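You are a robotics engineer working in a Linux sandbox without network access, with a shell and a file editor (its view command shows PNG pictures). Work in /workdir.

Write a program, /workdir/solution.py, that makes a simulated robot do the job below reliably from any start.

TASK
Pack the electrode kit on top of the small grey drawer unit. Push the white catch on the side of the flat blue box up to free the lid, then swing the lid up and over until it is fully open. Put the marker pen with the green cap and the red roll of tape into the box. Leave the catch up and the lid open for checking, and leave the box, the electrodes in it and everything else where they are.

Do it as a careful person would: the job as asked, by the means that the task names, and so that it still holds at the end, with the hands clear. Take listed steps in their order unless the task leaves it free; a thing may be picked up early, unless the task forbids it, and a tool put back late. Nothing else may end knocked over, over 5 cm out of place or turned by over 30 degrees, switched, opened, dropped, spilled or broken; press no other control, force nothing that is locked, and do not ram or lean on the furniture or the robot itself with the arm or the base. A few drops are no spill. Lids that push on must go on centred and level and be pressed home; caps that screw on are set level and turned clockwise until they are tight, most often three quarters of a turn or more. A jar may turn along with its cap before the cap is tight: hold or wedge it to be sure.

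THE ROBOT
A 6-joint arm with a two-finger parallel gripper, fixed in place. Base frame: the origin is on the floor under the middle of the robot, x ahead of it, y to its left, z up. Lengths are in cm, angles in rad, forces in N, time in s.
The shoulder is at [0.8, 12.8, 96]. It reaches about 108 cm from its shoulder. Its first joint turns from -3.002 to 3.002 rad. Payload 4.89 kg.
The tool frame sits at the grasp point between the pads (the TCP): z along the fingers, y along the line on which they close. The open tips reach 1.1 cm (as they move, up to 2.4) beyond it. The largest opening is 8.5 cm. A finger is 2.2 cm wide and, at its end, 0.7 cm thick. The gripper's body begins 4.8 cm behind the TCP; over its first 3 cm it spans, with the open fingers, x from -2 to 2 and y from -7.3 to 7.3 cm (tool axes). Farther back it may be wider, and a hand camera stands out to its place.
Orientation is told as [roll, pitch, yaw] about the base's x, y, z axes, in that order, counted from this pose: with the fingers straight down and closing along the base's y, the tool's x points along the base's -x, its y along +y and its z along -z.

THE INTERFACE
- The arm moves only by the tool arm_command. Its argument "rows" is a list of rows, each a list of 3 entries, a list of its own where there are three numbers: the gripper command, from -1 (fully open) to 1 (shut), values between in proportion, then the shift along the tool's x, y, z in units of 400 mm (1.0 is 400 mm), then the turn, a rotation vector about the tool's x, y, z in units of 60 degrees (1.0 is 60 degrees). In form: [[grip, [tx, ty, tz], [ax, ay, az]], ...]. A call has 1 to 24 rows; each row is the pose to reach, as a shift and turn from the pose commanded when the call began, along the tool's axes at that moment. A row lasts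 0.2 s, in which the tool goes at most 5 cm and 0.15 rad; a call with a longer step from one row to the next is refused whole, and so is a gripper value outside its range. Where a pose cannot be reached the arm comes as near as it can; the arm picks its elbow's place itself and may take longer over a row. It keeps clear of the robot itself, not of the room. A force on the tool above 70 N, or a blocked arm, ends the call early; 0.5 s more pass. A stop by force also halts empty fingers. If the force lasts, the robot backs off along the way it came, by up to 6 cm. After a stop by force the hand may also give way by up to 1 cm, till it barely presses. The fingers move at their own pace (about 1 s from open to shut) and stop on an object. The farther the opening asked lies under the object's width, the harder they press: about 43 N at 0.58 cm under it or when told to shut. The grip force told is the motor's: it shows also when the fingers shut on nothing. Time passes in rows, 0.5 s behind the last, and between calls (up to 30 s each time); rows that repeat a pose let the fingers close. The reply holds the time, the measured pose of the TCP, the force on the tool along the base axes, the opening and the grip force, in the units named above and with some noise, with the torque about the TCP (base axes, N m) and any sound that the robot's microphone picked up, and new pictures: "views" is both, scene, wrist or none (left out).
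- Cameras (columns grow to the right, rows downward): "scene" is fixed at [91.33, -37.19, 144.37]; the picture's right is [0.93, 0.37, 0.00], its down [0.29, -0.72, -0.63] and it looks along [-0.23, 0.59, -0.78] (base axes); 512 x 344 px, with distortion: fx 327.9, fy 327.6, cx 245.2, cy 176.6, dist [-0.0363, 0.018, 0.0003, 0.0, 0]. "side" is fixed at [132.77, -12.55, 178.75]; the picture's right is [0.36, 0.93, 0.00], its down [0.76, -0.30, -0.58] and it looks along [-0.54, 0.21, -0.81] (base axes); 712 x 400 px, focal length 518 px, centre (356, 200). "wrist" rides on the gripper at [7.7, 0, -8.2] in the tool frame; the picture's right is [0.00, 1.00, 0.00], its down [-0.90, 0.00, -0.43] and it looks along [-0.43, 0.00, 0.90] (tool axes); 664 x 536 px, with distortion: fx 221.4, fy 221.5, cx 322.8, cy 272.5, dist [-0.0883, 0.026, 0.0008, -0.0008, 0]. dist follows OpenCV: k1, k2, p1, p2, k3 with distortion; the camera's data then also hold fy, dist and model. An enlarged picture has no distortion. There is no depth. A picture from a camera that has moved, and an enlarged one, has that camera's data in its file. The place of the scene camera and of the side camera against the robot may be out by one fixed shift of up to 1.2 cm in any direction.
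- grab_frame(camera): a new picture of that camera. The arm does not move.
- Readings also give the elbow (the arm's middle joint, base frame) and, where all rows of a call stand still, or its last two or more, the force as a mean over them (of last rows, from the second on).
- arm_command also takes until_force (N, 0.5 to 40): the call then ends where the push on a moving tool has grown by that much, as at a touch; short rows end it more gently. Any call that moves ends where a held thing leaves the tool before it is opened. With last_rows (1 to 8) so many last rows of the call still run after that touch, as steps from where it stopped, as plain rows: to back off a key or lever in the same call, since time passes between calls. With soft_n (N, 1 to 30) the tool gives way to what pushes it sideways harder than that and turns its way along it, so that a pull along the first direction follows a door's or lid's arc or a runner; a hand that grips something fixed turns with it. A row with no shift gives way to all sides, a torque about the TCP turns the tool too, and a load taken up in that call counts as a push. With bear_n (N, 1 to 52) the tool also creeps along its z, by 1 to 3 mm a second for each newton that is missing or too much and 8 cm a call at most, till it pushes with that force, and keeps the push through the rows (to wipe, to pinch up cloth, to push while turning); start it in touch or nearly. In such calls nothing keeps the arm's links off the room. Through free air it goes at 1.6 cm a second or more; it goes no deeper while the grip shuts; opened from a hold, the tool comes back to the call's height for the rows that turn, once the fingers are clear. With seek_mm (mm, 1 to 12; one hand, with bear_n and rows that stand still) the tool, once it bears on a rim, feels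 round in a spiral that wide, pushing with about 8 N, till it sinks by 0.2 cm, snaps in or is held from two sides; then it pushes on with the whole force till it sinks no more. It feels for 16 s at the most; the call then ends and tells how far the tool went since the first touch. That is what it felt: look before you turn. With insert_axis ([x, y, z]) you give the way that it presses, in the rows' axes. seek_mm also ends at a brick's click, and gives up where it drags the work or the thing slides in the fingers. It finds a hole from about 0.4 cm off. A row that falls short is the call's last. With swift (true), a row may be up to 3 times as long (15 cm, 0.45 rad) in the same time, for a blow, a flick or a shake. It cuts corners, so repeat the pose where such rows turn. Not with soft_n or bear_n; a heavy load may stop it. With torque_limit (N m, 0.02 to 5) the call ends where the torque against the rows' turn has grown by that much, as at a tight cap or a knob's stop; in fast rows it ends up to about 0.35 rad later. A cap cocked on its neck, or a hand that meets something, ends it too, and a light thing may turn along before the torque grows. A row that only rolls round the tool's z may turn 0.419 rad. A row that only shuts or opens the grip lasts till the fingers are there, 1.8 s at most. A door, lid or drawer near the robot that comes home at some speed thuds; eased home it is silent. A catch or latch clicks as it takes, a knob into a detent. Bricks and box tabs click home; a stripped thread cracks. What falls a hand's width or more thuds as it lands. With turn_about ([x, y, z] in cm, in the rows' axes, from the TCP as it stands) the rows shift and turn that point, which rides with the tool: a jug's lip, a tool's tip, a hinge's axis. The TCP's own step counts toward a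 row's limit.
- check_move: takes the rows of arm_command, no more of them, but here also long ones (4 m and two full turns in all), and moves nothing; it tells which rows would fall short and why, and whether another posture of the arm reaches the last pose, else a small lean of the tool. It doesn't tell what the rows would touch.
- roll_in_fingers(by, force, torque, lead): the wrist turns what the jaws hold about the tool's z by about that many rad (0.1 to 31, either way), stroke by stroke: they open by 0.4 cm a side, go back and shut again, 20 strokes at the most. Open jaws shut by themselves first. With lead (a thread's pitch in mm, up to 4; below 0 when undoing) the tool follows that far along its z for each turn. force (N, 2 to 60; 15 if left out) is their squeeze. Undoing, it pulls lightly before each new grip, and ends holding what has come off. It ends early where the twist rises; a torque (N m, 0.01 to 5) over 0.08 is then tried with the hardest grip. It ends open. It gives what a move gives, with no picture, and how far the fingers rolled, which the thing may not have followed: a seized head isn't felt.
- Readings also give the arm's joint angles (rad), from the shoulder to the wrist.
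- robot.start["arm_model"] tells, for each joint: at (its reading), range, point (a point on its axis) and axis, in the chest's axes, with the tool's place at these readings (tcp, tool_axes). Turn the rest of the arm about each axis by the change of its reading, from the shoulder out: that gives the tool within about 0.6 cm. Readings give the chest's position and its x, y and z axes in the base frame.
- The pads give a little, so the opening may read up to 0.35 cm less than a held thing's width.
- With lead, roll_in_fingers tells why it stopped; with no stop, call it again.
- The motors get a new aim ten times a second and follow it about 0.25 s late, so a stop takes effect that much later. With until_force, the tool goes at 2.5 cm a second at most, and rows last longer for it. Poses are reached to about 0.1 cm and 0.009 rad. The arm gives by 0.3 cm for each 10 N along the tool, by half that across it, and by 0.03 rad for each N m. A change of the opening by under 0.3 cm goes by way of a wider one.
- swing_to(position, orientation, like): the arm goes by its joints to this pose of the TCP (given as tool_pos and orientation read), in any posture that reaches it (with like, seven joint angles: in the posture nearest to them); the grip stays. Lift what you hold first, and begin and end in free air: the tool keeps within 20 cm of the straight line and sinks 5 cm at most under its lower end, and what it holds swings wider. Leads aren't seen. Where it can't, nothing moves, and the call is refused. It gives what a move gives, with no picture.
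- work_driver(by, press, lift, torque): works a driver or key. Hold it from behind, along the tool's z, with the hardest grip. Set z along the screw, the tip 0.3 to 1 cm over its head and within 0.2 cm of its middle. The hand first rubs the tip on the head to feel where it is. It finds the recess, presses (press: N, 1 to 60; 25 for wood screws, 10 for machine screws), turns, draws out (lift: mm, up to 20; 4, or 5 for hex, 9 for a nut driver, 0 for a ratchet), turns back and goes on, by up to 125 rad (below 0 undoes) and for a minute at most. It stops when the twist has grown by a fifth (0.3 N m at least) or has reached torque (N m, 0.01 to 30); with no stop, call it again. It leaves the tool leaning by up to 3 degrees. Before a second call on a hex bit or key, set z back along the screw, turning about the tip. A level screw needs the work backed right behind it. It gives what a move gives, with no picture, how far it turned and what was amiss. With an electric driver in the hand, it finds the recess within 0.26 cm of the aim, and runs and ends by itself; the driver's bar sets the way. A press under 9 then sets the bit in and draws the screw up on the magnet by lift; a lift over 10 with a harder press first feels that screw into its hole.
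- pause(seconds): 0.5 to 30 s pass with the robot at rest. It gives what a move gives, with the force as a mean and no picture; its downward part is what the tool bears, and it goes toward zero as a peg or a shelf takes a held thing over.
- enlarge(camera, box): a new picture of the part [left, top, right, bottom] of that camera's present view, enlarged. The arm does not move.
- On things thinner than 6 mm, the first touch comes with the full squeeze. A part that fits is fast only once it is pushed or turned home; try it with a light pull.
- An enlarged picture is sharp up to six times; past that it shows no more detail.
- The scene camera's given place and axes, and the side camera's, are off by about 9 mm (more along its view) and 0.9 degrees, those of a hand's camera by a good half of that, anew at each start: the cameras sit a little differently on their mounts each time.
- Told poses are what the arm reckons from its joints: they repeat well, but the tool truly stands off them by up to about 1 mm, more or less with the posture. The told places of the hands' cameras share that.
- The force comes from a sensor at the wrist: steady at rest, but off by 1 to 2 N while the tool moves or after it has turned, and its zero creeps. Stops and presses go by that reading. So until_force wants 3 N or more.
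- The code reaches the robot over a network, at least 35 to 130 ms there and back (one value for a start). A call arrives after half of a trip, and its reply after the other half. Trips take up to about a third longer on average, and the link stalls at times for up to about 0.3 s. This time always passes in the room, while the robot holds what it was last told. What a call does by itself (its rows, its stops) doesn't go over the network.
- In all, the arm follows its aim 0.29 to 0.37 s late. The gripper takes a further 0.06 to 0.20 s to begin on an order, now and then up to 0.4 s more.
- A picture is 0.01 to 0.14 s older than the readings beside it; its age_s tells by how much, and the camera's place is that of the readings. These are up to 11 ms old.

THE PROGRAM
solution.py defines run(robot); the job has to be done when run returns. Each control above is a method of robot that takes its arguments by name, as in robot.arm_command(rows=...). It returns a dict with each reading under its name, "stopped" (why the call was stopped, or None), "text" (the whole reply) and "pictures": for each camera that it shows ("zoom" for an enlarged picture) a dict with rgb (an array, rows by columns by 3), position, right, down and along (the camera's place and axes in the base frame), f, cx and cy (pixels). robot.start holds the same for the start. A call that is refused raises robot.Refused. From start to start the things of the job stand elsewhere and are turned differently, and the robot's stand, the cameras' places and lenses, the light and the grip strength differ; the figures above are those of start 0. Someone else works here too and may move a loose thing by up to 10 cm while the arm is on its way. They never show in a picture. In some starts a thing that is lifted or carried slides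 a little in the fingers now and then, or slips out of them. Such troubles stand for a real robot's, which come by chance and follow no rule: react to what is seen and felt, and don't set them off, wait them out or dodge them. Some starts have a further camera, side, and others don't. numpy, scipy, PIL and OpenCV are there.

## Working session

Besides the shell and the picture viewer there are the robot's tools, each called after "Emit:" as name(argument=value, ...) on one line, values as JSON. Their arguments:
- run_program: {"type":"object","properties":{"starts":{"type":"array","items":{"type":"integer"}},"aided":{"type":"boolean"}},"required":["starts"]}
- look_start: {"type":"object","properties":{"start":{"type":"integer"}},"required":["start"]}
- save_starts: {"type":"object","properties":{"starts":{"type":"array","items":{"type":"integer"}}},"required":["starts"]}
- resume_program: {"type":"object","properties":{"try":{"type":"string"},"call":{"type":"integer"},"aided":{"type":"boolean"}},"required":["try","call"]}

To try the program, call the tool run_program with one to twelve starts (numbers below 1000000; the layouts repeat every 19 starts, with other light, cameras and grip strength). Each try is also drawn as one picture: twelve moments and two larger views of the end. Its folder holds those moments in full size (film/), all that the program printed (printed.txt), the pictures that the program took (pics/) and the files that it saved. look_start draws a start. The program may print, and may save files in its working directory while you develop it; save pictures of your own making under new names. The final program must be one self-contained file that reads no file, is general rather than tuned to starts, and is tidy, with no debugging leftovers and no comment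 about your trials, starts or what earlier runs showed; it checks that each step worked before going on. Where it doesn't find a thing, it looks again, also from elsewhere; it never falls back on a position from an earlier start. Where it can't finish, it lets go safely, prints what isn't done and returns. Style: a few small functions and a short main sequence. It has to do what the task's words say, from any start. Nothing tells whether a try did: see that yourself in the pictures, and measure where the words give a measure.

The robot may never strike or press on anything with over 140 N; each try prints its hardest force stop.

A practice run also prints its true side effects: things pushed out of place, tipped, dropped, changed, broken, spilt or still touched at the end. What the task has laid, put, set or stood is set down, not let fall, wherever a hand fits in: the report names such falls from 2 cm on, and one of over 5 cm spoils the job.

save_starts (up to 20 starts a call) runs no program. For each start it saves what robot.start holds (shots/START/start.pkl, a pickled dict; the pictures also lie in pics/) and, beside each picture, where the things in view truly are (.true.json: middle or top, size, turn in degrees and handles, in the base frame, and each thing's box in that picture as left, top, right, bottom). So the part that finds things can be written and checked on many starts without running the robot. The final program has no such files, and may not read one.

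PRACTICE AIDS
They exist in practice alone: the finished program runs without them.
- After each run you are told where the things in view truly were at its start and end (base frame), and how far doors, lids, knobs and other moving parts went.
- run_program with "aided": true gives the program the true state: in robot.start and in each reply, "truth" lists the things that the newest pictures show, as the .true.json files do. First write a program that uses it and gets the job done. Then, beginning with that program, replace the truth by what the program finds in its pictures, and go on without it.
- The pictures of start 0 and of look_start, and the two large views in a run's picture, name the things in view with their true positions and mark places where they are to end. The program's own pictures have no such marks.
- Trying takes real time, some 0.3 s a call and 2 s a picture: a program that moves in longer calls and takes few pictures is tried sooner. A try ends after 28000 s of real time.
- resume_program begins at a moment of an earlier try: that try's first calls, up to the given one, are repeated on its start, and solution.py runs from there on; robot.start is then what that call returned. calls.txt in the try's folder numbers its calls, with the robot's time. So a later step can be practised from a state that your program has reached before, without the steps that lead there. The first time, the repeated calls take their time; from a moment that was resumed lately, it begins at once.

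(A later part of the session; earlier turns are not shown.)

```bash
cd /workdir; cat dev/main.py
```

```text
"""Open the electrode box and pack the marker pen and the roll of tape into it.

Lengths are in cm. A thing's pose is (x, y, z of the surface under it, yaw). A hand pose is
(x, y, z, yaw, lean); a positive lean tips the fingers away from the hand camera's side.
The box's own x points from its tab to its hinge, and its y to the end with the catch.
"""
from collections import Counter, namedtuple
from itertools import cycle, product
from math import dist

import cv2
import numpy as np
from scipy.optimize import least_squares, minimize
from scipy.spatial.distance import cdist
from scipy.spatial.transform import Rotation

TRIES = 8
UNIT_HEIGHT = 60.0  # first guess, measured during calibration
TRAVEL_HEIGHT = 25.0  # over the unit: clears the open lid
CARRY_HEIGHTS = 6.0, 8.5, 13.0, 17.0, 23.0
FULL_OPENING, RELEASE = 8.5, 0.7
PLAYS = 1.6, RELEASE, -1.0  # room asked for round a grip; with the last the fingers may brush past
SHOULDER = np.array([6.0, 0.0, 96.0])
ARM_REACH, ARM_OFFSET, WRIST_LINK, HAND_LENGTH, LINK_RADIUS = 80.7, 13.4, 10.0, 24.2, 4.5
RIM, LID_TOP, FLOOR, INSIDE = 4.4, 4.88, 0.4, np.array([6.65, 10.25])
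HINGE, CATCH = np.array([7.3, 0.0, RIM]), np.array([-7.7, 6.5, 0.0])
LABEL = np.array([1.5, 5.5])
LID_OPEN, CATCH_OPEN = 105, 90
LEANS = np.radians([0, 7, -7, 14, -14, 21, -21, 28, -28])


class Unfinished(Exception):
    """A step could not be done."""


# ---------------------------------------------------------------- shapes

def turn(axis, angle):
    cos, sin = np.cos(angle), np.sin(angle)
    return np.array({"y": [[cos, 0, sin], [0, 1, 0], [-sin, 0, cos]],
                     "z": [[cos, -sin, 0], [sin, cos, 0], [0, 0, 1]]}[axis])


def bearing(point):
    return np.arctan2(point[1], point[0])


def placed(points, pose):
    return np.asarray(points) @ turn("z", pose[3]).T + pose[:3]


def local(points, pose):
    return (np.asarray(points) - pose[:3]) @ turn("z", pose[3])


def grid(*spans, step=0.5):
    axes = [np.linspace(low, high, int(np.ceil((high - low) / step)) + 1) for low, high in spans]
    return np.stack(np.meshgrid(*axes), -1).reshape(-1, len(spans))


def prism(half_x, half_y, radius, *heights):
    """Outlines of a rectangle with round corners, at the given heights."""
    angles = (np.arange(48) + 0.5) * np.pi / 24
    ring = np.c_[np.cos(angles), np.sin(angles)]
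    outline = np.sign(ring) * [half_x - radius, half_y - radius] + radius * ring
    return np.vstack([np.c_[outline, np.full(len(ring), z)] for z in heights])


def disc(radius, *heights):
    return prism(radius, radius, radius, *heights)


def rod(radius, *ends):
    return disc(radius, *ends)[:, ::-1] + [0, 0, radius]


def swung(points, lid):
    return (points - HINGE) @ turn("y", np.radians(lid)).T + HINGE


# patches: (convex solids, holes) that show in the colour; body: points to keep the hand off.
Shape = namedtuple("Shape", "colour patches body")
# Its footprint lies within radius of its axis; grips: (x, y, width); spot: its place in the box.
Item = namedtuple("Item", "half_axis radius grips spot")

SHAPES = {
    "marker pen": Shape("green", [([rod(0.88, 2.05, 6.7)], []), ([rod(0.82, -6.75, -5.95)], [])],
                        grid((-6.75, 6.75), (-0.9, 0.9), (1.8, 1.8))),
    "tape": Shape("red", [([disc(3.1, 0, 1.9)], [disc(2.05, 1.9)])], disc(3.1, 1.9)),
    "tub": Shape("yellow", [([disc(5.9, 10.1, 11.1)], [disc(4.9, 11.1)])],
                 np.vstack([disc(5.9, 11.1, 10.1), disc(5.3, 7, 3)])),
    "stapler": Shape("red", [([prism(7.3, 1.7, 1.2, 3.6, 5.0)], [])],
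                     grid((-7.7, 7.7), (-1.9, 1.9), (5.6, 5.6))),
}
ITEMS = {
    "marker pen": Item(5.9, 1.0, [(x, 0, 1.7) for x in (0, -1.5, 1.5, -3, 3)], (-2.6, -2.6)),
    "tape": Item(0, 3.1, [(0, 0, 6.2), (0, 2.3, 1.7), (0, -2.3, 1.7)], (2.5, -2.6)),
}


def box_shape(lid):
    plate, tab = prism(6.9, 10.5, 1.3, RIM, LID_TOP), prism(0.8, 3, 0.1, RIM, LID_TOP) - [7.7, 0, 0]
    solids = [prism(6.9, 10.5, 1.3, 0.5, RIM), swung(plate, lid), swung(tab, lid)]
    label = [prism(*LABEL, 0, LID_TOP)] if lid == 0 else []
    x, y = INSIDE
    walls = [grid((-x, x), (side * y, side * y), (RIM, RIM)) for side in (-1, 1)]
    walls += [grid((side * x, side * x), (-y, y), (RIM, RIM)) for side in (-1, 1)]
    body = walls + [swung(grid((-8.5, 6.9), (-10.5, 10.5), (RIM, RIM), step=1.0), lid),
                    grid((-0.6, 0.6), (-1.6, 2.7), (7, 7)) + CATCH]
    return Shape("blue", [(solids, label)], np.vstack(body))


# ---------------------------------------------------------------- pictures

def colour_gains(rgb):
    """Gains that make the mostly grey room grey."""
    pixels = rgb.reshape(-1, 3).astype(np.float32)
    level = pixels.max(axis=1)
    pixels = pixels[(level >= min(70, np.median(level))) & (level < 245)] + 1
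    return 1 / np.median(pixels / pixels.mean(axis=1, keepdims=True), axis=0)


class View:
    """A picture without distortion or colour cast, and the camera that took it."""

    def __init__(self, picture, gains):
        self.lens = np.array([[picture["f"], 0, picture["cx"]],
                              [0, picture.get("fy", picture["f"]), picture["cy"]], [0, 0, 1]])
        rgb = cv2.undistort(picture["rgb"], self.lens, np.array(picture.get("dist", np.zeros(5))))
        smooth = cv2.GaussianBlur(rgb.astype(np.float32), (0, 0), 0.7)
        self.rgb = np.minimum(smooth * gains, 255 * gains.min())
        self.told = picture["position"], np.array([picture[k] for k in ("right", "down", "along")])
        self.position, self.axes = self.told

    def correct(self, mount, tool_axes):
        """Apply the hand camera's mounting error (shift and turn, in the tool's axes)."""
        self.position = self.told[0] + tool_axes @ mount[:3]
        self.axes = self.told[1] @ Rotation.from_rotvec(tool_axes @ mount[3:]).as_matrix().T
        return self

    def pixels(self, points):
        seen = (np.atleast_2d(points) - self.position) @ self.axes.T @ self.lens.T
        return seen[:, :2] / np.maximum(seen[:, 2:], 1.0)

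    def on_level(self, pixels, z):
        rays = np.c_[pixels, np.ones(len(pixels))] @ np.linalg.inv(self.lens).T @ self.axes
        return self.position + rays * (z - self.position[2]) / np.minimum(rays[:, 2:], -0.01)

    def sample(self, image, points):
        at = self.pixels(points).astype(np.float32)[None]
        return cv2.remap(image, at, None, cv2.INTER_LINEAR)[0]

    def mask(self, colour):
        r, g, b = np.moveaxis(self.rgb, 2, 0)
        strong, weak, least = {"blue": (b, r, 0.13), "red": (r, g, 0.17),
                               "green": (g, np.maximum(r, b), 0.09),
                               "yellow": (np.minimum(r, g), b, 0.09)}[colour]
        return np.uint8(255 * ((strong - weak) / (strong + weak + 25) > least))


def likeness(view, mask, shape, pose):
    """How well the shape at this pose covers the mask around it, from 0 to 1."""
    scores = []
    for solids, holes in shape.patches:
        outlines = [view.pixels(placed(part, pose)) for part in solids + holes]
        corners = np.vstack(outlines)
        scale = 160 / max(np.ptp(corners, axis=0).max(), 1)
        shift = 100 - scale * (corners.min(axis=0) + corners.max(axis=0)) / 2
        seen = cv2.warpAffine(mask, np.c_[scale * np.eye(2), shift], (200, 200))
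        drawn = np.zeros_like(seen)
        for index, outline in enumerate(outlines):
            hull = cv2.convexHull(np.int32(16 * (scale * outline + shift)))
            cv2.fillConvexPoly(drawn, hull, 255 * (index < len(solids)), cv2.LINE_AA, 4)
        scores.append(np.minimum(seen, drawn).sum() / max(np.maximum(seen, drawn).sum(), 1))
    return np.mean(scores)


def fit(view, shape, guesses):
    """Refine the best guess, either way round; return its likeness and pose."""
    mask = view.mask(shape.colour)
    guess = max(guesses, key=lambda pose: likeness(view, mask, shape, pose))
    moves = np.array([[1, 0, 0, 0], [0, 1, 0, 0], [0, 0, 0, 0.1]])
    options, results = {"initial_simplex": 0.5 * np.eye(4, 3), "xatol": 0.01, "fatol": 1e-3}, []
    for start in (guess, guess + [0, 0, 0, np.pi]):
        best = minimize(lambda step: -likeness(view, mask, shape, start + step @ moves),
                        np.zeros(3), method="Nelder-Mead", options=options)
        results.append((-best.fun, start + best.x @ moves))
    return max(results, key=lambda result: result[0])


def find(view, shape, top):
    """Try the shape on each patch of its colour ahead of the robot; return likeness and pose."""
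    contours, _ = cv2.findContours(view.mask(shape.colour), cv2.RETR_LIST, cv2.CHAIN_APPROX_NONE)
    anchor = np.vstack(shape.patches[0][0]).mean(axis=0)
    guesses = []
    for contour in sorted(contours, key=cv2.contourArea)[-6:]:
        spot = view.on_level(contour.mean(axis=0), top + anchor[2])[0]
        if spot[0] > 15 and np.hypot(*spot[:2]) < 115:
            guesses += [np.r_[spot - turn("z", yaw) @ anchor, yaw]
                        for yaw in np.radians(np.arange(0, 360, 6))]
    return fit(view, shape, guesses) if guesses else (0.0, None)


def label_outline(view):
    contours, tree = cv2.findContours(view.mask("blue"), cv2.RETR_CCOMP, cv2.CHAIN_APPROX_NONE)
    holes = [contour for index, contour in enumerate(contours) if tree[0, index, 3] >= 0]
    return max(holes, key=cv2.contourArea)[:, 0] if holes else np.zeros((1, 2))


def catch_angle(view, box):
    """The turn of the catch at which its top faces lie on the whitest pixels."""
    faces = np.vstack([grid((-1.3, 1.3), (-0.15, 0.15), (6.9, 6.9), step=0.15),
                       grid((1.7, 2.5), (-0.35, 0.35), (5.35, 5.35), step=0.15)])
    white = view.rgb.min(axis=2)
    return max(range(-10, 101, 2), key=lambda angle: view.sample(
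        white, placed(placed(faces, np.r_[CATCH, np.radians(angle)]), box)).mean())


# ---------------------------------------------------------------- the hand

def tool_axes(pose):
    return turn("z", pose[3]) @ turn("y", -pose[4]) @ np.diag([-1.0, 1.0, -1.0])


def tip_length(opening):
    return np.interp(opening, [1.5, 3.0, 6.2, FULL_OPENING], [2.4, 2.33, 1.82, 1.1])


def drawn_back(pose, distance):
    return pose - np.r_[distance * tool_axes(pose)[:, 2], 0, 0]


def raised_to(pose, z):
    return drawn_back(pose, max(0.0, z - pose[2]) / np.cos(pose[4]))


def above(pose, height):
    return np.r_[pose[:2], pose[2] + height, pose[3:]]


def wrist_roll(pose):
    """The yaw counted from the middle of the last joint's range."""
    return (pose[3] - bearing(pose) + 0.17 + np.pi) % (2 * np.pi) - np.pi


def unwound(pose):
    return np.r_[pose[:3], bearing(pose) - 0.17 + wrist_roll(pose), pose[4]]


def wrist_joints(pose):
    """The three joints of the wrist, from the hand back to the forearm."""
    outer = drawn_back(pose, HAND_LENGTH)[:3] - SHOULDER
    across = turn("z", bearing(outer) - np.arcsin(ARM_OFFSET / np.hypot(*outer[:2])))[:, 1]
    link = np.cross(tool_axes(pose)[:, 2], across)
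    middle = outer - WRIST_LINK * link / np.linalg.norm(link)
    return SHOULDER + [outer, middle, middle - ARM_OFFSET * across]


def overreach(pose):
    return dist(wrist_joints(pose)[2], SHOULDER) - ARM_REACH


def pulled_in(pose):
    while overreach(pose) > 0.3:
        pose = pose * [0.997, 0.997, 1, 1, 1]
    return pose


def reachable(pose):
    return overreach(pose) <= 0 and abs(wrist_roll(pose)) < 2.85


def between(start, end, step):
    span = np.abs(end - start)
    count = int(max(np.linalg.norm(span[:3]) / step, np.linalg.norm(span[3:]) / 0.11)) + 1
    return list(np.linspace(start, end, count + 1)[1:])


class Hand:
    def __init__(self, robot):
        self.robot, self.opening, self.mount = robot, FULL_OPENING, np.zeros(6)
        self.gains = {name: colour_gains(picture["rgb"])
                      for name, picture in robot.start["pictures"].items()}
        self.read(robot.start)
        self.first_view = self.picture(robot.start["pictures"]["wrist"], "wrist")
        self.first_place = self.pose[:3], self.axes

    def read(self, reply):
        roll, pitch, yaw = reply["orientation"]
        self.askew = abs(roll) > 0.02
        self.pose = unwound(np.r_[reply["tool_pos"], yaw, -pitch])
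        self.axes = Rotation.from_euler("xyz", reply["orientation"]).as_matrix() * [-1, 1, -1]
        self.width = reply["grip_width"]

    def row(self, pose):
        shift = (pose[:3] - self.pose[:3]) @ self.axes / 40
        spin = Rotation.from_matrix(self.axes.T @ tool_axes(pose)).as_rotvec() / np.radians(60)
        return [1 - 2 * self.opening / FULL_OPENING, shift.tolist(), spin.tolist()]

    def move(self, *corners, step=3.5, **guard):
        """Go through these poses in straight lines; False if something stopped the hand."""
        corners = [self.pose] + [unwound(pose) for pose in corners]
        legs = [pose for leg in zip(corners, corners[1:]) for pose in between(*leg, step)]
        poses = [pulled_in(pose) for pose in [self.pose] * self.askew + legs + corners[-1:]]
        for first in range(0, len(poses), 24):
            rows = [self.row(pose) for pose in poses[first:first + 24]]
            reply = self.robot.arm_command(rows=rows, **guard)
            self.read(reply)
            if reply["stopped"]:
                return False
        return True

    def grip(self, opening):
        self.opening = opening
        self.read(self.robot.arm_command(rows=[[1 - 2 * opening / FULL_OPENING, [0] * 3, [0] * 3]]))

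    def holding(self):
        return self.opening == 0 and self.width > 0.9

    def travel(self, pose, top):
        """Go up, across and down to a pose in free air."""
        level = top + TRAVEL_HEIGHT
        if not self.move(raised_to(self.pose, level), raised_to(pose, level), pose):
            raise Unfinished("the hand was stopped on its way")

    def picture(self, picture, camera):
        view = View(picture, self.gains[camera])
        return view.correct(self.mount, self.axes) if camera == "wrist" else view

    def frame(self, camera):
        return self.picture(self.robot.grab_frame(camera=camera)["pictures"][camera], camera)

    def zoom(self, point, radius):
        """An enlarged picture from the hand camera of what lies within radius of the point."""
        view, (origin, axes) = self.first_view, self.first_place
        point = origin + axes @ self.axes.T @ (point - self.pose[:3])
        middle = view.pixels(point)[0]
        half = view.lens[0, 0] * radius / dist(point, view.position)
        box = np.clip([middle - half, middle + half], 0, view.rgb.shape[1::-1])
        reply = self.robot.enlarge(camera="wrist", box=box.astype(int).ravel().tolist())
        return self.picture(reply["pictures"]["zoom"], "wrist")

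    def hover(self, point, height, yaw, top):
        """Stand upright over a point, or as near to that as the arm reaches."""
        pose = pulled_in(np.r_[point[:2], top + height, yaw, 0])
        pose[3] -= wrist_roll(pose) - np.clip(wrist_roll(pose), -2.7, 2.7)
< truncated lines 348-424 >
..."""Note the things that the view shows, and return their names."""
        found = {name: find(view, SHAPES[name], self.top) for name in names}
        found = {name: pose for name, (score, pose) in found.items() if score > 0.55}
        for name, pose in found.items():
            outline = local(placed(SHAPES[name].body, pose), self.box)
            self.in_box[name] = np.all(np.abs(outline[:, :2]) < INSIDE + 0.5)
            self.things[name] = above(pose, FLOOR if self.in_box[name] else 0)
        return set(found)

    def obstacles(self, but):
        """Points on everything but the named item."""
        others = [placed(SHAPES[name].body, at) for name, at in self.things.items() if name != but]
        contents = self.contents[item_gaps(self.contents, self.things[but], ITEMS[but]) > 0.8]
        return np.vstack(others + [placed(box_shape(self.lid).body, self.box), contents])

    def undone(self):
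        """The parts of the job that are still to do, in their order."""
        done = {"catch": self.catch > CATCH_OPEN - 14, "lid": self.lid > LID_OPEN - 8}
        done.update({name: self.in_box[name] and name not in self.fallen for name in ITEMS})
        return [part for part in done if not done[part]]


def box_hints(hand, scene):
    """Where the box may be: by the fixed cameras, then by looking round with the hand camera."""
    home = hand.pose
    for swing in (0, 1.2, -1.2, 2.4, -2.4):
        if swing:
            hand.travel(home + [0, 0, 0, swing, 0], scene.top)
        seen = [find(hand.frame(camera), box_shape(0), scene.top) for camera in hand.gains]
        yield from (pose for score, pose in sorted(seen, key=lambda hit: -hit[0]) if score > 0.45)


def calibrate(hand, scene):
    """Fit the hand camera's mount and the unit's height to four views of the box's label."""
    label, shots = placed([0, 0, LID_TOP], scene.box), []
    for yaw, lean, offset in ((0, 0, (4, 0, 24)), (1.4, 0, (2, -4, 15)), (0, 0.55, (1, 0, 17)),
                              (-1.4, 0, (2, 4, 15))):
        pose = np.r_[label, bearing(label) + yaw, lean]
        pose[:3] -= tool_axes(pose) @ offset
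        hand.move(pose)
        view = hand.zoom(label, 11)
        shots.append((view, hand.axes, label_outline(view)))

    def misfit(values):
        mount, box, bleed = values[:6], values[6:10], values[10]
        parts = [mount / [50, 50, 50, 1, 1, 1]]
        for view, axes, outline in shots:
            edge = local(view.correct(mount, axes).on_level(outline, box[2] + LID_TOP), box)
            parts.append(((np.abs(edge[:, :2]) - LABEL).max(axis=1) - bleed) / np.sqrt(len(edge)))
        return np.concatenate(parts)

    result = least_squares(misfit, np.r_[np.zeros(6), scene.box, 0], x_scale="jac")
    if np.linalg.norm(result.fun[6:]) > 0.12 or abs(result.x[10]) > 0.2:
        return False
    hand.mount, scene.box, scene.top = result.x[:6], result.x[6:10], result.x[8]
    return True


def look_at_box(hand, scene):
    """Measure the box's place, its lid, its catch and what lies in it."""
    hand.opening = FULL_OPENING
    for height, radius, swing in ((30, 19, 0), (38, 32, 0), (38, 32, 0.8), (38, 32, -0.8)):
        hand.hover(placed([-1, 0, 0], scene.box), height, scene.box[3] + swing, scene.top)
        view = hand.zoom(placed([2, 0, 7], scene.box), radius)
        score, pose = max((find(view, box_shape(lid), scene.top) for lid in (0, LID_OPEN)),
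                          key=lambda result: result[0])
        if score > 0.7:
            break
    else:
        raise Unfinished("the box is no longer to be seen")
    blue = view.mask("blue")
    scene.box, scene.catch = pose, catch_angle(view, pose)
    scene.lid = max(range(0, 115, 3), key=lambda lid: likeness(view, blue, box_shape(lid), pose))
    floor = placed(grid((-6, 6), (-9.6, 9.6), (1.1, 1.1), step=0.3), pose)
    scene.contents = floor[(view.sample(blue, floor) < 128) & (scene.lid > 90)]
    scene.note(view, ITEMS)


def item_hints(hand, scene, name):
    """Where a loose thing may be: where it was last seen, then wherever a camera shows its like."""
    if name in scene.things:
        yield scene.things[name]
    for swing in (0, -1.4, 1.4, -2.6, 2.6):
        hand.hover(scene.box, 38, bearing(scene.box) + swing, scene.top)
        seen = [find(hand.frame(camera), SHAPES[name], scene.top) for camera in hand.gains]
        yield from (pose for score, pose in sorted(seen, key=lambda hit: -hit[0])
                    if score > 0.25 and dist(pose[:2], scene.box[:2]) < 55)


def search(hand, scene, name):
    """Look closely at each hint until the thing is there."""
    hand.opening = FULL_OPENING
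    for hint, swing in zip(item_hints(hand, scene, name), cycle((0, 0, 1.4, -1.4))):
        hand.hover(hint, 30, bearing(hint) + swing, scene.top)
        if name in scene.note(hand.zoom(hint[:3], 24)):
            return True
    return False


# ---------------------------------------------------------------- the steps

def find_box(hand, scene):
    for hint in box_hints(hand, scene):
        hand.hover(hint, 36, bearing(hint), scene.top)
        score, scene.box = find(hand.zoom(hint[:3], 36), box_shape(0), scene.top)
        if score > 0.7 and calibrate(hand, scene):
            hand.hover(scene.box, 38, bearing(scene.box), scene.top)
            return scene.note(hand.zoom(scene.box[:3], 45))
    raise Unfinished("the blue box was not found")


def free_catch(hand, scene):
    """The catch is a turn-button on an upright post: take its fin and give it its quarter turn."""
    fin = placed(CATCH + [0, 0, 5.7 + tip_length(0)], scene.box)
    angle = np.radians(scene.catch if scene.catch > 6 else 0)
    swing = np.r_[0, 0, 0, np.radians(CATCH_OPEN - 1) - angle, 0]
    start = min((np.r_[fin, scene.box[3] + angle + side, 0] for side in (0, np.pi)),
                key=lambda pose: abs(wrist_roll(pose + swing / 2) - 0.8))
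    hand.opening = 2.8
    hand.travel(drawn_back(start, 4), scene.top)
    if hand.move(start, step=0.5, until_force=6):
        hand.grip(0)
        if 0.2 < hand.width < 0.9:
            hand.move(start + swing, until_force=25)
        hand.grip(2.2)


def open_lid(hand, scene):
    """Slip the shut fingers under the tab and lead the lid round its hinge."""
    def fingertip_at(radius, angle):
        corner = swung(HINGE - [radius, 0, 0], angle)
        pose = np.r_[placed(corner, scene.box), scene.box[3], np.radians(35)]
        return pose - np.r_[tool_axes(pose) @ [-1.1, 0, tip_length(0)], 0, 0]

    angles = np.linspace(-7.5, LID_OPEN - 3, 24)
    radii = np.interp(angles, [-7.5, 0, 30, 60], [15.0, 14.7, 14.4, 13.2])
    under_tab, *arc = map(fingertip_at, radii, angles)
    hand.opening = 0
    hand.travel(drawn_back(under_tab, 4.5), scene.top)
    if hand.move(under_tab, step=0.5, until_force=5):
        hand.move(*arc, step=1.5, until_force=12)


def holds(scene, name):
    """The grips within reach; near upright and with the wrist toward the box costs least."""
    item = ITEMS[name]
    yaws = np.radians(range(0, 360, 180 if item.half_axis else 10))
    for (x, y, width), yaw, lean in product(item.grips, yaws, LEANS):
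        tips = np.r_[turn("z", yaw) @ [x, y, 0.3 + 1.1 * abs(np.sin(lean))], yaw, lean]
        hold = drawn_back(tips, tip_length(width))
        pose = hand_pose(scene.things[name], hold)
        if reachable(pose) and reachable(drawn_back(pose, TRAVEL_HEIGHT)):
            wrist = dist(wrist_joints(pose)[2, :2], scene.box[:2])
            cost = 2.5 * abs(lean - 0.03) + 0.4 * np.hypot(x, y) + 0.1 * abs(wrist_roll(pose))
            yield cost + 0.05 * wrist, (hold, width)


def choose_hold(scene, name):
    """The best grip with as much play as there is room for: (hold, width, play) or None."""
    def room(hold, width):
        return hand_gap(cloud, hand_pose(scene.things[name], hold), width + play)

    cloud, options = scene.obstacles(name), list(holds(scene, name))
    for play in PLAYS:
        if choice := roomiest(options, room, 1.5):
            return *choice, play
    return None


def aim(hand, scene, name, hold):
    """Look from just over the grip; return the corrected pose, or None if the thing has gone."""
    before = scene.things[name]
    hand.opening = FULL_OPENING
    hand.travel(drawn_back(hand_pose(before, hold), 12), scene.top)
    if name not in scene.note(hand.zoom(before[:3], 11), [name]):
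        return None
    if not ITEMS[name].half_axis:
        scene.things[name][3] = before[3]
    pose = hand_pose(scene.things[name], hold)
    return pose if np.all(np.abs(pose - hand_pose(before, hold)) < [2, 2, 2, 0.3, 1]) else None


def pick(hand, scene, name, hold, width, play):
    """Grip the thing; True if its width and its place between the fingers are as planned."""
    pose, opening = aim(hand, scene, name, hold), width + max(play, RELEASE)
    if pose is None or hand_gap(scene.obstacles(name), pose, width + play - 0.3) < 0.1:
        return False
    hand.grip(opening)
    if hand.move(drawn_back(pose, 6)) and hand.move(pose, step=0.5, until_force=6):
        hand.grip(0)
        if abs(hand.width - width) < 0.5 and dist(measure_hold(hand, name, hold), hold) < 1:
            return True
        hand.grip(opening)
    return False


def choose_spot(hand, scene, name, hold):
    """A hand pose that lays the held thing on free floor in the box, near its favoured place."""
    def room(pose):
        return load_gap(cloud, pose, hold, item, hand.width + RELEASE)

    item, cloud, options = ITEMS[name], scene.obstacles(name), []
    yaws = np.radians([90, -90]) if item.half_axis else np.radians(range(0, 360, 30)) - hold[3]
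    for (x, y), yaw in product(item.spot + grid((-6, 6), (-4, 4)), yaws):
        spot = np.array([x, y, FLOOR, yaw])
        if np.all(np.abs(placed(SHAPES[name].body, spot)[:, :2]) < INSIDE):
            pose = hand_pose(np.r_[placed(spot[:3], scene.box), scene.box[3] + yaw], hold)
            cost = 0.2 * dist((x, y), item.spot) + 0.05 * abs(pose[3] - hand.pose[3])
            options += [(cost, (pose,))] if reachable(pose) else []
    choice = roomiest(options, room, 0.4)
    return choice and choice[0]


def routes(hand, scene, hold, goal):
    """Ways to a pose over the goal, straight or round an end of the lid; low and short first."""
    def effort(way):
        height, via = way
        return 3.5 * height + np.hypot(*np.diff([hand.pose[:2], *via, goal[:2]], axis=0).T).sum()

    detours = [placed([(x, y, 0) for x in xs], scene.box)[:, :2]
               for xs in ((-4,), (2,), (10, 2), (16, 2)) for y in np.arange(-23.5, 24, 2.5)]
    for height, via in sorted(product(CARRY_HEIGHTS, [[]] + detours), key=effort):
        level = scene.top + hold[2] + height
        start, end = unwound(raised_to(hand.pose, level)), above(goal, level - goal[2])
        for like in (end, start):
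            yield start, *(np.r_[corner, like[2:]] for corner in via), end


def carry(hand, scene, name, hold, goal):
    """Bring the held thing just over the goal by the first route that keeps clear of everything."""
    cloud = scene.obstacles(name)
    for route in routes(hand, scene, hold, goal):
        poses = [pose for leg in zip(route, route[1:]) for pose in between(*leg, 1.5)]
        if all(overreach(pose) < 0.3 and load_gap(cloud, pose, hold, ITEMS[name], hand.width) > 1.2
               for pose in poses[2:-2]):
            return hand.move(*route, above(goal, RIM + 0.3), step=2.0) and hand.holding()
    return False


def measure_hold(hand, name, hold):
    """Correct the hold by how far the thing has slid between the fingers."""
    expected = held_pose(hand.pose, hold)
    along = np.r_[np.cos(hand.pose[3]), np.sin(hand.pose[3]), 0, 0]
    view = hand.zoom(expected[:3], 8)
    mask = view.mask(SHAPES[name].colour)
    score, slide = max((likeness(view, mask, SHAPES[name], expected + slide * along), slide)
                       for slide in np.arange(-6, 6, 0.1))
    return hold - np.r_[slide * along[:3] @ turn("z", expected[3]), 0, 0] if score > 0.2 else hold


def set_down(hand, pose):
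    """Lower what is held until it rests; False if it meets something well above the pose."""
    if hand.move(above(pose, 1.2), step=0.5, until_force=4):
        hand.move(above(pose, -0.5), step=0.15, until_force=4)
    return hand.pose[2] < pose[2] + 1.8


def put_in_box(hand, scene, name, hold):
    """Lay the held thing in the box; if there is no way in, bring it back to where it was."""
    origin = hand.pose
    for _ in range(4):
        goal = choose_spot(hand, scene, name, hold)
        if goal is None or not carry(hand, scene, name, hold, goal):
            break
        planned, hold = hold, measure_hold(hand, name, hold)
        if dist(hold, planned) < 0.6 and set_down(hand, goal) and hand.holding():
            return hand.grip(hand.width + RELEASE)
    hand.grip(0)
    if hand.holding():
        carry(hand, scene, name, hold, origin)
    else:
        scene.fallen.add(name)


def pack(hand, scene, name):
    """One try at packing a thing; one that fell into the box is laid down afresh."""
    scene.fallen.discard(name)
    choice = search(hand, scene, name) and choose_hold(scene, name)
    if choice and pick(hand, scene, name, *choice):
        hold = choice[0]
        put_in_box(hand, scene, name, hold)
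        x, y, _, yaw = held_pose(hand.pose, hold)
        scene.things[name], scene.in_box[name] = np.array([x, y, scene.top, yaw]), False


def let_go(hand, scene):
    """Set down whatever is still held, and take the hand up and clear."""
    if hand.holding():
        hand.move(above(hand.pose, scene.top + 1.5 - hand.pose[2]), step=0.3, until_force=4)
        hand.grip(hand.width + RELEASE)
    hand.move(raised_to(hand.pose, scene.top + TRAVEL_HEIGHT))


def next_part(scene, tries):
    """The first undone part that has tries left; nothing is packed unless the box is open."""
    for part in scene.undone():
        if tries[part] < TRIES:
            return part
        if part not in ITEMS:
            break
    return None


def do_job(hand, scene):
    """Look, do the first thing that is still undone, and look again to see that it worked."""
    tries = Counter()
    find_box(hand, scene)
    look_at_box(hand, scene)
    while part := next_part(scene, tries):
        tries[part] += 1
        if part == "catch":
            free_catch(hand, scene)
        elif part == "lid":
            open_lid(hand, scene)
        else:
            pack(hand, scene, part)
        let_go(hand, scene)
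        look_at_box(hand, scene)


def run(robot):
    hand, scene = Hand(robot), Scene()
    try:
        do_job(hand, scene)
    except (Unfinished, robot.Refused) as trouble:
        print(f"Stopped: {trouble}.")
        let_go(hand, scene)
    for part in scene.undone():
        print(f"Not done: the {part} is not {'in the box' if part in ITEMS else 'open'}.")
    if not scene.undone():
        print("Done: the catch and the lid are open; the marker pen and the tape are in the box.")
```

```bash
cd /workdir; cat runs/018_start10/log.txt | tail -60; ls runs/018_start10; cat dev/force.py; cat dev/shim.py
```

```text
   find red 48 0.62 [48.27, -80.5, 59.96, 12.21] 0.1s
look_at_box [57.42, -55.91, 59.96, 315.28] lid 0 catch 94 contents 0  
    #26 t50.9 n16 [48.66, -47.14, 67.4] [-0.609, -0.786] F[-0.6, -0.7, -0.7] w0.0  
    #27 t53.7 n10 [50.46, -49.02, 63.77] [-0.612, -0.776] F[-0.1, -0.4, -0.1] w0.0 5 
      TRUTH electrode box catch [56.8, -46.0, 65.6] 88.8 
      TRUTH electrode box lid [64.3, -62.8, 71.4] 105.0 
      TRUTH electrode box [57.1, -55.7, 62.5] 46.0 0
    #28 t65.2 n24 [62.86, -61.34, 78.65] [-0.612, -0.776] F[-0.3, 0.0, -0.1] w0.0 12 
open_lid [] None 0.0s
    #29 t66.8 n4 [59.71, -58.3, 84.93] [-0.615, -0.777] F[0.4, 0.2, -0.9] w0.0  
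    #30 t70.5 n9 [56.67, -55.15, 90.0] [0.002, -0.78] F[0.8, 0.4, 0.1] w8.53  
   find blue 554 0.57 [57.93, -61.17, 59.96, 225.15] 0.3s
   find blue 554 0.93 [57.65, -56.21, 59.96, 315.71] 0.3s
   find green 140 0.07 [46.48, -43.93, 59.96, 12.25] 0.1s
   find red 48 0.62 [48.29, -80.53, 59.96, 198.16] 0.1s
look_at_box [57.65, -56.21, 59.96, 315.71] lid 102 catch 92 contents 170  
    #32 t74.1 n9 [48.54, -36.97, 89.95] [0.0, -0.655] F[0.2, 1.3, 0.3] w8.53  
   find green 140 0.85 [48.46, -36.93, 59.96, 275.23] 0.2s
   find red 48 0.12 [52.9, -79.58, 59.96, 52.9] 0.1s
   find yellow 192 0.36 [43.0, -69.83, 59.96, 55.86] 0.1s
   find red 288 0.06 [51.88, -80.12, 59.96, 101.97] 0.1s
search ['marker pen'] True 0.6s
choose_hold ['marker pen'] [[1.12, 0.0, 2.93, 0.0, -0.49], 1.7, 1.6] 0.0s
    #34 t78.6 n15 [49.16, -43.56, 73.47] [0.489, -1.475] F[0.9, 0.5, 1.5] w8.53  
   find green 140 0.72 [48.5, -36.89, 59.96, 275.6] 0.4s
    #36 t80.8 n1 [49.15, -43.56, 73.48] [0.489, -1.475] F[1.1, 0.8, 1.6] w3.31  
    #37 t82.2 n3 [48.84, -40.77, 68.18] [0.489, -1.475] F[1.7, 0.7, 1.2] w3.31  
    #38 t85.5 n13 [48.63, -38.05, 62.9] [0.487, -1.478] F[-0.2, 0.0, 0.0] w3.31 6 
    #39 t87.1 n1 [48.63, -38.05, 62.9] [0.487, -1.471] F[-0.2, 0.1, -0.5] w1.68  
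measure_hold ['marker pen'] [1.12, 0.0, 2.93, 0.0, -0.49] 0.3s
pick ['marker pen'] True 0.7s
choose_spot ['marker pen'] [54.26, -57.4, 63.29, -2.34, -0.49] 0.2s
      TRUTH marker pen [54.8, -56.6, 65.9] -135.0 1
    #41 t92.8 n22 [54.16, -57.46, 67.89] [0.489, -2.344] F[0.5, -0.8, 0.3] w1.68  
carry ['marker pen'] True 0.1s
      TRUTH marker pen [54.8, -56.6, 65.9] -134.0 1
measure_hold ['marker pen'] [1.12, 0.0, 2.93, 0.0, -0.49] 0.1s
      TRUTH marker pen [54.9, -56.5, 62.5] -134.0 0
    #43 t95.4 n8 [54.24, -57.35, 64.45] [0.492, -2.348] F[-0.5, 0.2, 0.4] w1.68 4 
      TRUTH marker pen [54.9, -56.6, 61.3] -134.0 1
    #44 t98.3 n13 [54.28, -57.46, 63.3] [0.489, -2.342] F[-0.5, -0.2, 0.5] w1.68 4 ["stopped in row 12: the force on the tool changed by as much as was asked; the commanded pose now lies on the row's line, as far along as the tool got"]
set_down [] True 0.0s
    #45 t99.7 n1 [54.28, -57.46, 63.3] [0.489, -2.342] F[-0.2, -0.3, -0.6] w2.35  
put_in_box ['marker pen'] None 0.4s
    #46 t102.2 n9 [46.2, -65.63, 84.94] [0.487, -2.342] F[0.0, 0.3, -0.5] w2.35  
    #47 t106.6 n18 [56.94, -55.57, 90.01] [0.002, -0.777] F[-1.6, 1.2, -2.1] w8.53  
   find blue 554 0.53 [57.9, -61.14, 59.96, 225.37] 0.3s
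   find blue 554 0.9 [57.58, -56.2, 59.96, 315.74] 0.3s
   find green 140 0.74 [55.05, -56.59, 59.96, 225.36] 0.3s
   find red 48 0.64 [48.27, -80.49, 59.96, 47.57] 0.1s
look_at_box [57.58, -56.2, 59.96, 315.74] lid 105 catch 90 contents 423  
    #49 t110.7 n11 [47.67, -79.55, 89.96] [-0.005, -1.03] F[-0.7, 1.1, -1.3] w8.53  
   find green 140 0.42 [55.11, -56.42, 59.96, 226.18] 0.3s
   find red 48 0.91 [48.34, -80.48, 59.96, 281.75] 0.2s
   find yellow 192 0.56 [43.11, -69.82, 59.96, 86.08] 0.2s
   find red 288 0.94 [67.12, -76.92, 59.96, 138.29] 0.2s
search ['tape'] True 1.0s
choose_hold ['tape'] [[2.12, -1.24, 2.93, 1.4, 0.37], 1.7, 1.6] 0.3s
      TRUTH letter tray [30.7, -98.3, 89.7] -126.0 34
    #51 t116.0 n17 [41.58, -84.35, 81.83] [-0.328, 0.077] F[-2.0, 1.6, -2.3] w8.53  ['stops so far: 1, the hardest at 94 N', 'stopped in row 17: the force on the tool passed its limit at 94 N (the readings are from after the stop); the commanded pose is now the measured one']
calls.txt
film
film.png
log.pkl
log.txt
pics
printed.txt
solution.py


# ---- development: force steep grips
_holds0=holds
def holds(scene,name):
    all_=list(_holds0(scene,name))
    want=28 if name=='marker pen' or abs(scene.box[1]-23)<1.5 else 21
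    sel=[o for o in all_ if abs(abs(np.degrees(o[1][0][4]))-want)<1 and o[1][1]<2]
    return sel or all_


# ---- development shim
import pickle as _pk, time as _time
_LOG=[]; _T={}; _TXT=[]
def _p(*a): _TXT.append(' '.join(map(str,a)))
def _r(x):
    if isinstance(x,(tuple,list)): return [_r(v) for v in x]
    if isinstance(x,np.ndarray): return np.round(x,2).tolist()
    if isinstance(x,(float,np.floating)): return round(float(x),2)
    return x
class _Spy:
    def __init__(s,robot):
        s._r=robot; s.start=robot.start; s.Refused=robot.Refused; s.n=0; s._truth(robot.start)
    def _truth(s,r):
        for t in r.get('truth') or []:
            old=_T.get(t['name']); _T[t['name']]=t
            if any(w in t['name'] for w in ('drawer','snap','filed')): continue
            if old and (old['centre']!=t['centre'] or old.get('now')!=t.get('now') or old.get('yaw')!=t.get('yaw')):
                _p('      TRUTH',t['name'],t['centre'],t.get('yaw',t.get('now')),t.get('tilt',''))
    def __getattr__(s,k):
        f=getattr(s._r,k)
        def g(**kw):
            r=f(**kw); s.n+=1; s._truth(r)
            if k=='arm_command':
                extra=[l for l in r['text'].split('\n') if l.split(':')[0] not in ('time_s','tool_pos','orientation','wrist_force','wrist_torque','grip_width','grasp_force','joint angles','elbow','chest position','chest axes',"joints allow a turn about the tool's z of")]
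                _p(f"    #{s.n} t{r['time_s']} n{len(kw['rows'])} {r['tool_pos']} {r['orientation'][1:]} F{r['wrist_force']} w{r['grip_width']} {kw.get('until_force','')} {[e for e in extra if not e.startswith('mean force')] or ''}")
                _LOG.append(('q',s.n,r['joint angles']))
            return r
        return g
def _wrap(name,show=True):
    f=globals()[name]
    def g(*a,**k):
        t=_time.process_time(); out=f(*a,**k); dt=_time.process_time()-t
        sc=[x for x in a if isinstance(x,Scene)]
        if name=='find':
            _p('   find',a[1].colour,len(a[1].body),_r(out[0]),None if out[1] is None else _r(np.r_[out[1][:3],np.degrees(out[1][3])%360]),f'{dt:.1f}s')
        elif name in('look_at_box','calibrate'):
            s=sc[0]; _p(name,_r(np.r_[s.box[:3],np.degrees(s.box[3])%360]),'lid',s.lid,'catch',s.catch,'contents',len(s.contents),_r(a[0].mount) if name=='calibrate' else '',out if name=='calibrate' else '')
        else: _p(name,[x for x in a if isinstance(x,str)],_r(out),f'{dt:.1f}s')
        return out
    globals()[name]=g
for _n in 'find look_at_box calibrate choose_hold choose_spot measure_hold carry set_down pick search free_catch open_lid put_in_box'.split():
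    if _n in globals(): _wrap(_n)
_pic=Hand.picture
def _picture(self,picture,camera):
    v=_pic(self,picture,camera); _LOG.append(('pic',getattr(self.robot,'n',0),camera,{k:x for k,x in picture.items() if k!='rgb'},self.mount,self.pose,self.axes,self.gains[camera],dict(_T))); return v
Hand.picture=_picture
_run=run
def run(robot):
    try: _run(_Spy(robot))
    finally: open('log.txt','w').write('\n'.join(_TXT)+'\n'); _pk.dump((_LOG,robot.start['arm_model']),open('log.pkl','wb'))
```

```bash
cd /workdir; sed -n 340,430p dev/main.py; cat dev/mc.py
```

```text
        reply = self.robot.enlarge(camera="wrist", box=box.astype(int).ravel().tolist())
        return self.picture(reply["pictures"]["zoom"], "wrist")

    def hover(self, point, height, yaw, top):
        """Stand upright over a point, or as near to that as the arm reaches."""
        pose = pulled_in(np.r_[point[:2], top + height, yaw, 0])
        pose[3] -= wrist_roll(pose) - np.clip(wrist_roll(pose), -2.7, 2.7)
        self.travel(pose, top)


# ---------------------------------------------------------------- clearance

def gap(cloud, origin, axes, blocks):
    """Least distance from the cloud to blocks (x from, x to, half y, z) that run back along z."""
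    x, y, z = ((cloud - origin) @ axes).T[:, :, None]
    low, high, half, front = np.transpose(blocks)
    outside = np.maximum([np.maximum(low - x, x - high), np.abs(y) - half, z - front], 0)
    return np.sqrt((outside ** 2).sum(axis=0).min())


def arm_gap(cloud, pose):
    """Clearance of the wrist's housings and of the forearm."""
    outer, middle, inner = wrist_joints(pose)
    starts = [outer, outer, middle, inner]
    ends = [drawn_back(pose, 15)[:3], middle + 0.3 * (middle - outer),
            inner + 0.25 * (inner - middle), inner + 0.4 * (SHOULDER - inner)]
    return cdist(cloud, np.linspace(starts, ends, 10).reshape(-1, 3)).min() - LINK_RADIUS


def hand_gap(cloud, pose, opening):
    side, tip = opening / 2, tip_length(opening)
    blocks = [(-1.2, 1.2, side + thickness, tip - back)
              for back, thickness in ((-0.5, 1.4), (1.5, 2.0), (3.0, 2.5), (4.3, 3.1))]
    blocks += [(-2, 2, side + 1.4, tip - 3.8), (-2, 2, max(side + 3.1, 6.5), -5.0),
               (-5.5, 3.8, 1.8, -8.3), (-3.8, 3.8, 3.8, -10), (0, 9.7, 1.3, -8.2)]
    return min(gap(cloud, pose[:3], tool_axes(pose), blocks), arm_gap(cloud, pose))


def item_gaps(cloud, thing, item):
    """Each point's distance from the item or from the space straight above it."""
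    x, y, z = local(cloud, thing).T
    aside = np.hypot(np.maximum(np.abs(x) - item.half_axis, 0), y) - item.radius
    return np.hypot(aside.clip(min=0), z.clip(max=0))


def load_gap(cloud, pose, hold, item, opening):
    """Clearance of the hand and of the item that it holds."""
    return min(hand_gap(cloud, pose, opening), item_gaps(cloud, held_pose(pose, hold), item).min())


def roomiest(options, room_of, enough):
    """The best of (cost, choice) pairs: room counts up to what is enough. None if none has room."""
    best_score, best = -np.inf, None
    for cost, choice in sorted(options, key=lambda option: option[0]):
        if 2 * enough - cost < best_score:
            break
        room = min(room_of(*choice), enough)
        if room > 0.15 and 2 * room - cost > best_score:
            best_score, best = 2 * room - cost, choice
    return best


def hand_pose(thing, hold):
    """The hand's pose for a thing's pose; hold is the hand's pose in the thing's frame."""
    return unwound(np.r_[placed(hold[:3], thing), thing[3] + hold[3], hold[4]])


def held_pose(pose, hold):
    yaw = pose[3] - hold[3]
    return np.r_[pose[:3] - turn("z", yaw) @ hold[:3], yaw]


# ---------------------------------------------------------------- what is where

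class Scene:
    """What the robot has seen on the drawer unit so far."""

    def __init__(self):
        self.top, self.box, self.lid, self.catch = UNIT_HEIGHT, None, 0, 0
        self.things, self.contents = {}, np.empty((0, 3))
        self.in_box, self.fallen = dict.fromkeys(SHAPES, False), set()

    def note(self, view, names=SHAPES):
        """Note the things that the view shows, and return their names."""
        found = {name: find(view, SHAPES[name], self.top) for name in names}
        found = {name: pose for name, (score, pose) in found.items() if score > 0.55}
        for name, pose in found.items():
            outline = local(placed(SHAPES[name].body, pose), self.box)
            self.in_box[name] = np.all(np.abs(outline[:, :2]) < INSIDE + 0.5)
            self.things[name] = above(pose, FLOOR if self.in_box[name] else 0)
        return set(found)
import pickle,sys,time
from main import *
import main
L=pickle.load(open('layouts.pkl','rb'))
class H:
    def __init__(s,pose,width): s.pose=pose; s.width=width; s.route=None
    def move(s,*r,**k): s.route=r; return True
    def holding(s): return True
def setup(n):
    d=L[n]; sc=Scene(); sc.top=60; sc.lid=105
    sc.box=np.r_[d['electrode box lid']['centre'][:2],60,np.radians(d['electrode box']['yaw']-90)]
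    sc.box[:3]=placed([0.5,0,0],sc.box)
    for k,t in (('marker pen','marker pen'),('tape','insulating tape'),('tub','washing soda tub'),('stapler','stapler')):
        if t in d: sc.things[k]=np.r_[d[t]['centre'][:2],60,np.radians(d[t]['yaw'])]
    sc.contents=placed(grid((-3.7,4.1),(5.1,9.6),(1.1,1.1)),sc.box)
    unit=np.r_[d['top drawer unit drawer']['centre'][:2],60,np.radians(-135 if n==10 else -45)]
    room=placed(np.vstack([grid((27.7,45),(-7,33),(20,20),step=1),grid((27.7,27.7),(-7,33),(0,20),step=1),grid((29.25,29.25),(-2.5,32),(20,26.5),step=1),grid((29.25,45),(-2.5,-2.5),(20,26.5),step=1),grid((-40,40),(33,33),(0,40),step=2)]),unit)
    return sc,unit,room
def plan(sc,name,room,unit):
    c=choose_hold(sc,name)
    if c is None: return 'NOHOLD'
    hold,w,PLAY=c; pose=hand_pose(sc.things[name],hold); h=H(pose,w)
    out=f'h{np.hypot(*hold[:2]):.1f}/l{np.degrees(hold[4]):.0f}/w{w}/p{PLAY} gap{hand_gap(sc.obstacles(name),pose,w+PLAY):.1f}'
    rg=hand_gap(room,pose,w+PLAY)
    if rg<1: out+=f' ROOM{rg:.1f}'
    ag=min(hand_gap(sc.obstacles(name),drawn_back(pose,d),w+PLAY if d<12 else 8.5) for d in (3,6,9,12,16,20))
    if ag<0.15: out+=f' APPROACH{ag:.1f}'
    goal=choose_spot(h,sc,name,hold)
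    if goal is None: return out+' NOSPOT'
    t=local(held_pose(goal,hold)[:3],sc.box); out+=f' spot{t[0]:.1f},{t[1]:.1f}'
    if not carry(h,sc,name,hold,goal): return out+' NOROUTE'
    rg=min(load_gap(room,p,hold,ITEMS[name],w) for leg in zip(h.route,h.route[1:]) for p in between(*leg,2))
    if rg<1: out+=f' ROUTEROOM{rg:.1f}'
    u=local([held_pose(p,hold)[:3] for leg in zip(h.route,h.route[1:]) for p in between(*leg,1)],unit); e=np.min([21-abs(u[:,0]),u[:,1]+22],axis=0)
    if e.min()<3 and e.min()<e[0]-1: out+=f' EDGE{e.min():.1f}'
    return out+f' z{h.route[0][2]-60-hold[2]:.0f} n{len(h.route)-1}'
if __name__=='__main__':
    rng=np.random.default_rng(int(sys.argv[2])); K=int(sys.argv[1]); bad=tot=0
    for n in (map(int,sys.argv[3:]) if sys.argv[3:] else range(19)):
        for name in ITEMS:
            for k in range(K):
                sc,unit,room=setup(n)
                if name=='tape': sc.things['marker pen']=np.r_[placed([-2.6,-2.6,0],sc.box),sc.box[3]+np.pi/2]
                while k:
                    a,r=rng.uniform(0,7),rng.uniform(4,10); p=sc.things[name]+[r*np.cos(a),r*np.sin(a),0,rng.normal()*0.1]
                    u=local(p[:3],unit); body=placed(SHAPES[name].body,p); ob=sc.obstacles(name); ob=ob[ob[:,2]<68]
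                    lb=local(body,sc.box)
                    if abs(u[0])<18.5 and -20<u[1]<29 and cdist(body[:,:2],ob[:,:2]).min()>0.8 and not np.any((abs(lb[:,0])<7)&(abs(lb[:,1])<10.5)) and np.linalg.norm(p[:2]-sc.things['tub'][:2])>6: sc.things[name]=p; break
                t=time.time(); r=plan(sc,name,room,unit); tot+=1
                b=any(w in r for w in ('NO','ROOM','APPR','EDGE')); bad+=b
                if b or ' z6' not in r and ' z8' not in r and ' z9' not in r or '/p1.6' not in r: print(n,name[:4],k,np.round(sc.things[name][:2],1),r,f'{time.time()-t:.1f}s')
    print(bad,tot)
```

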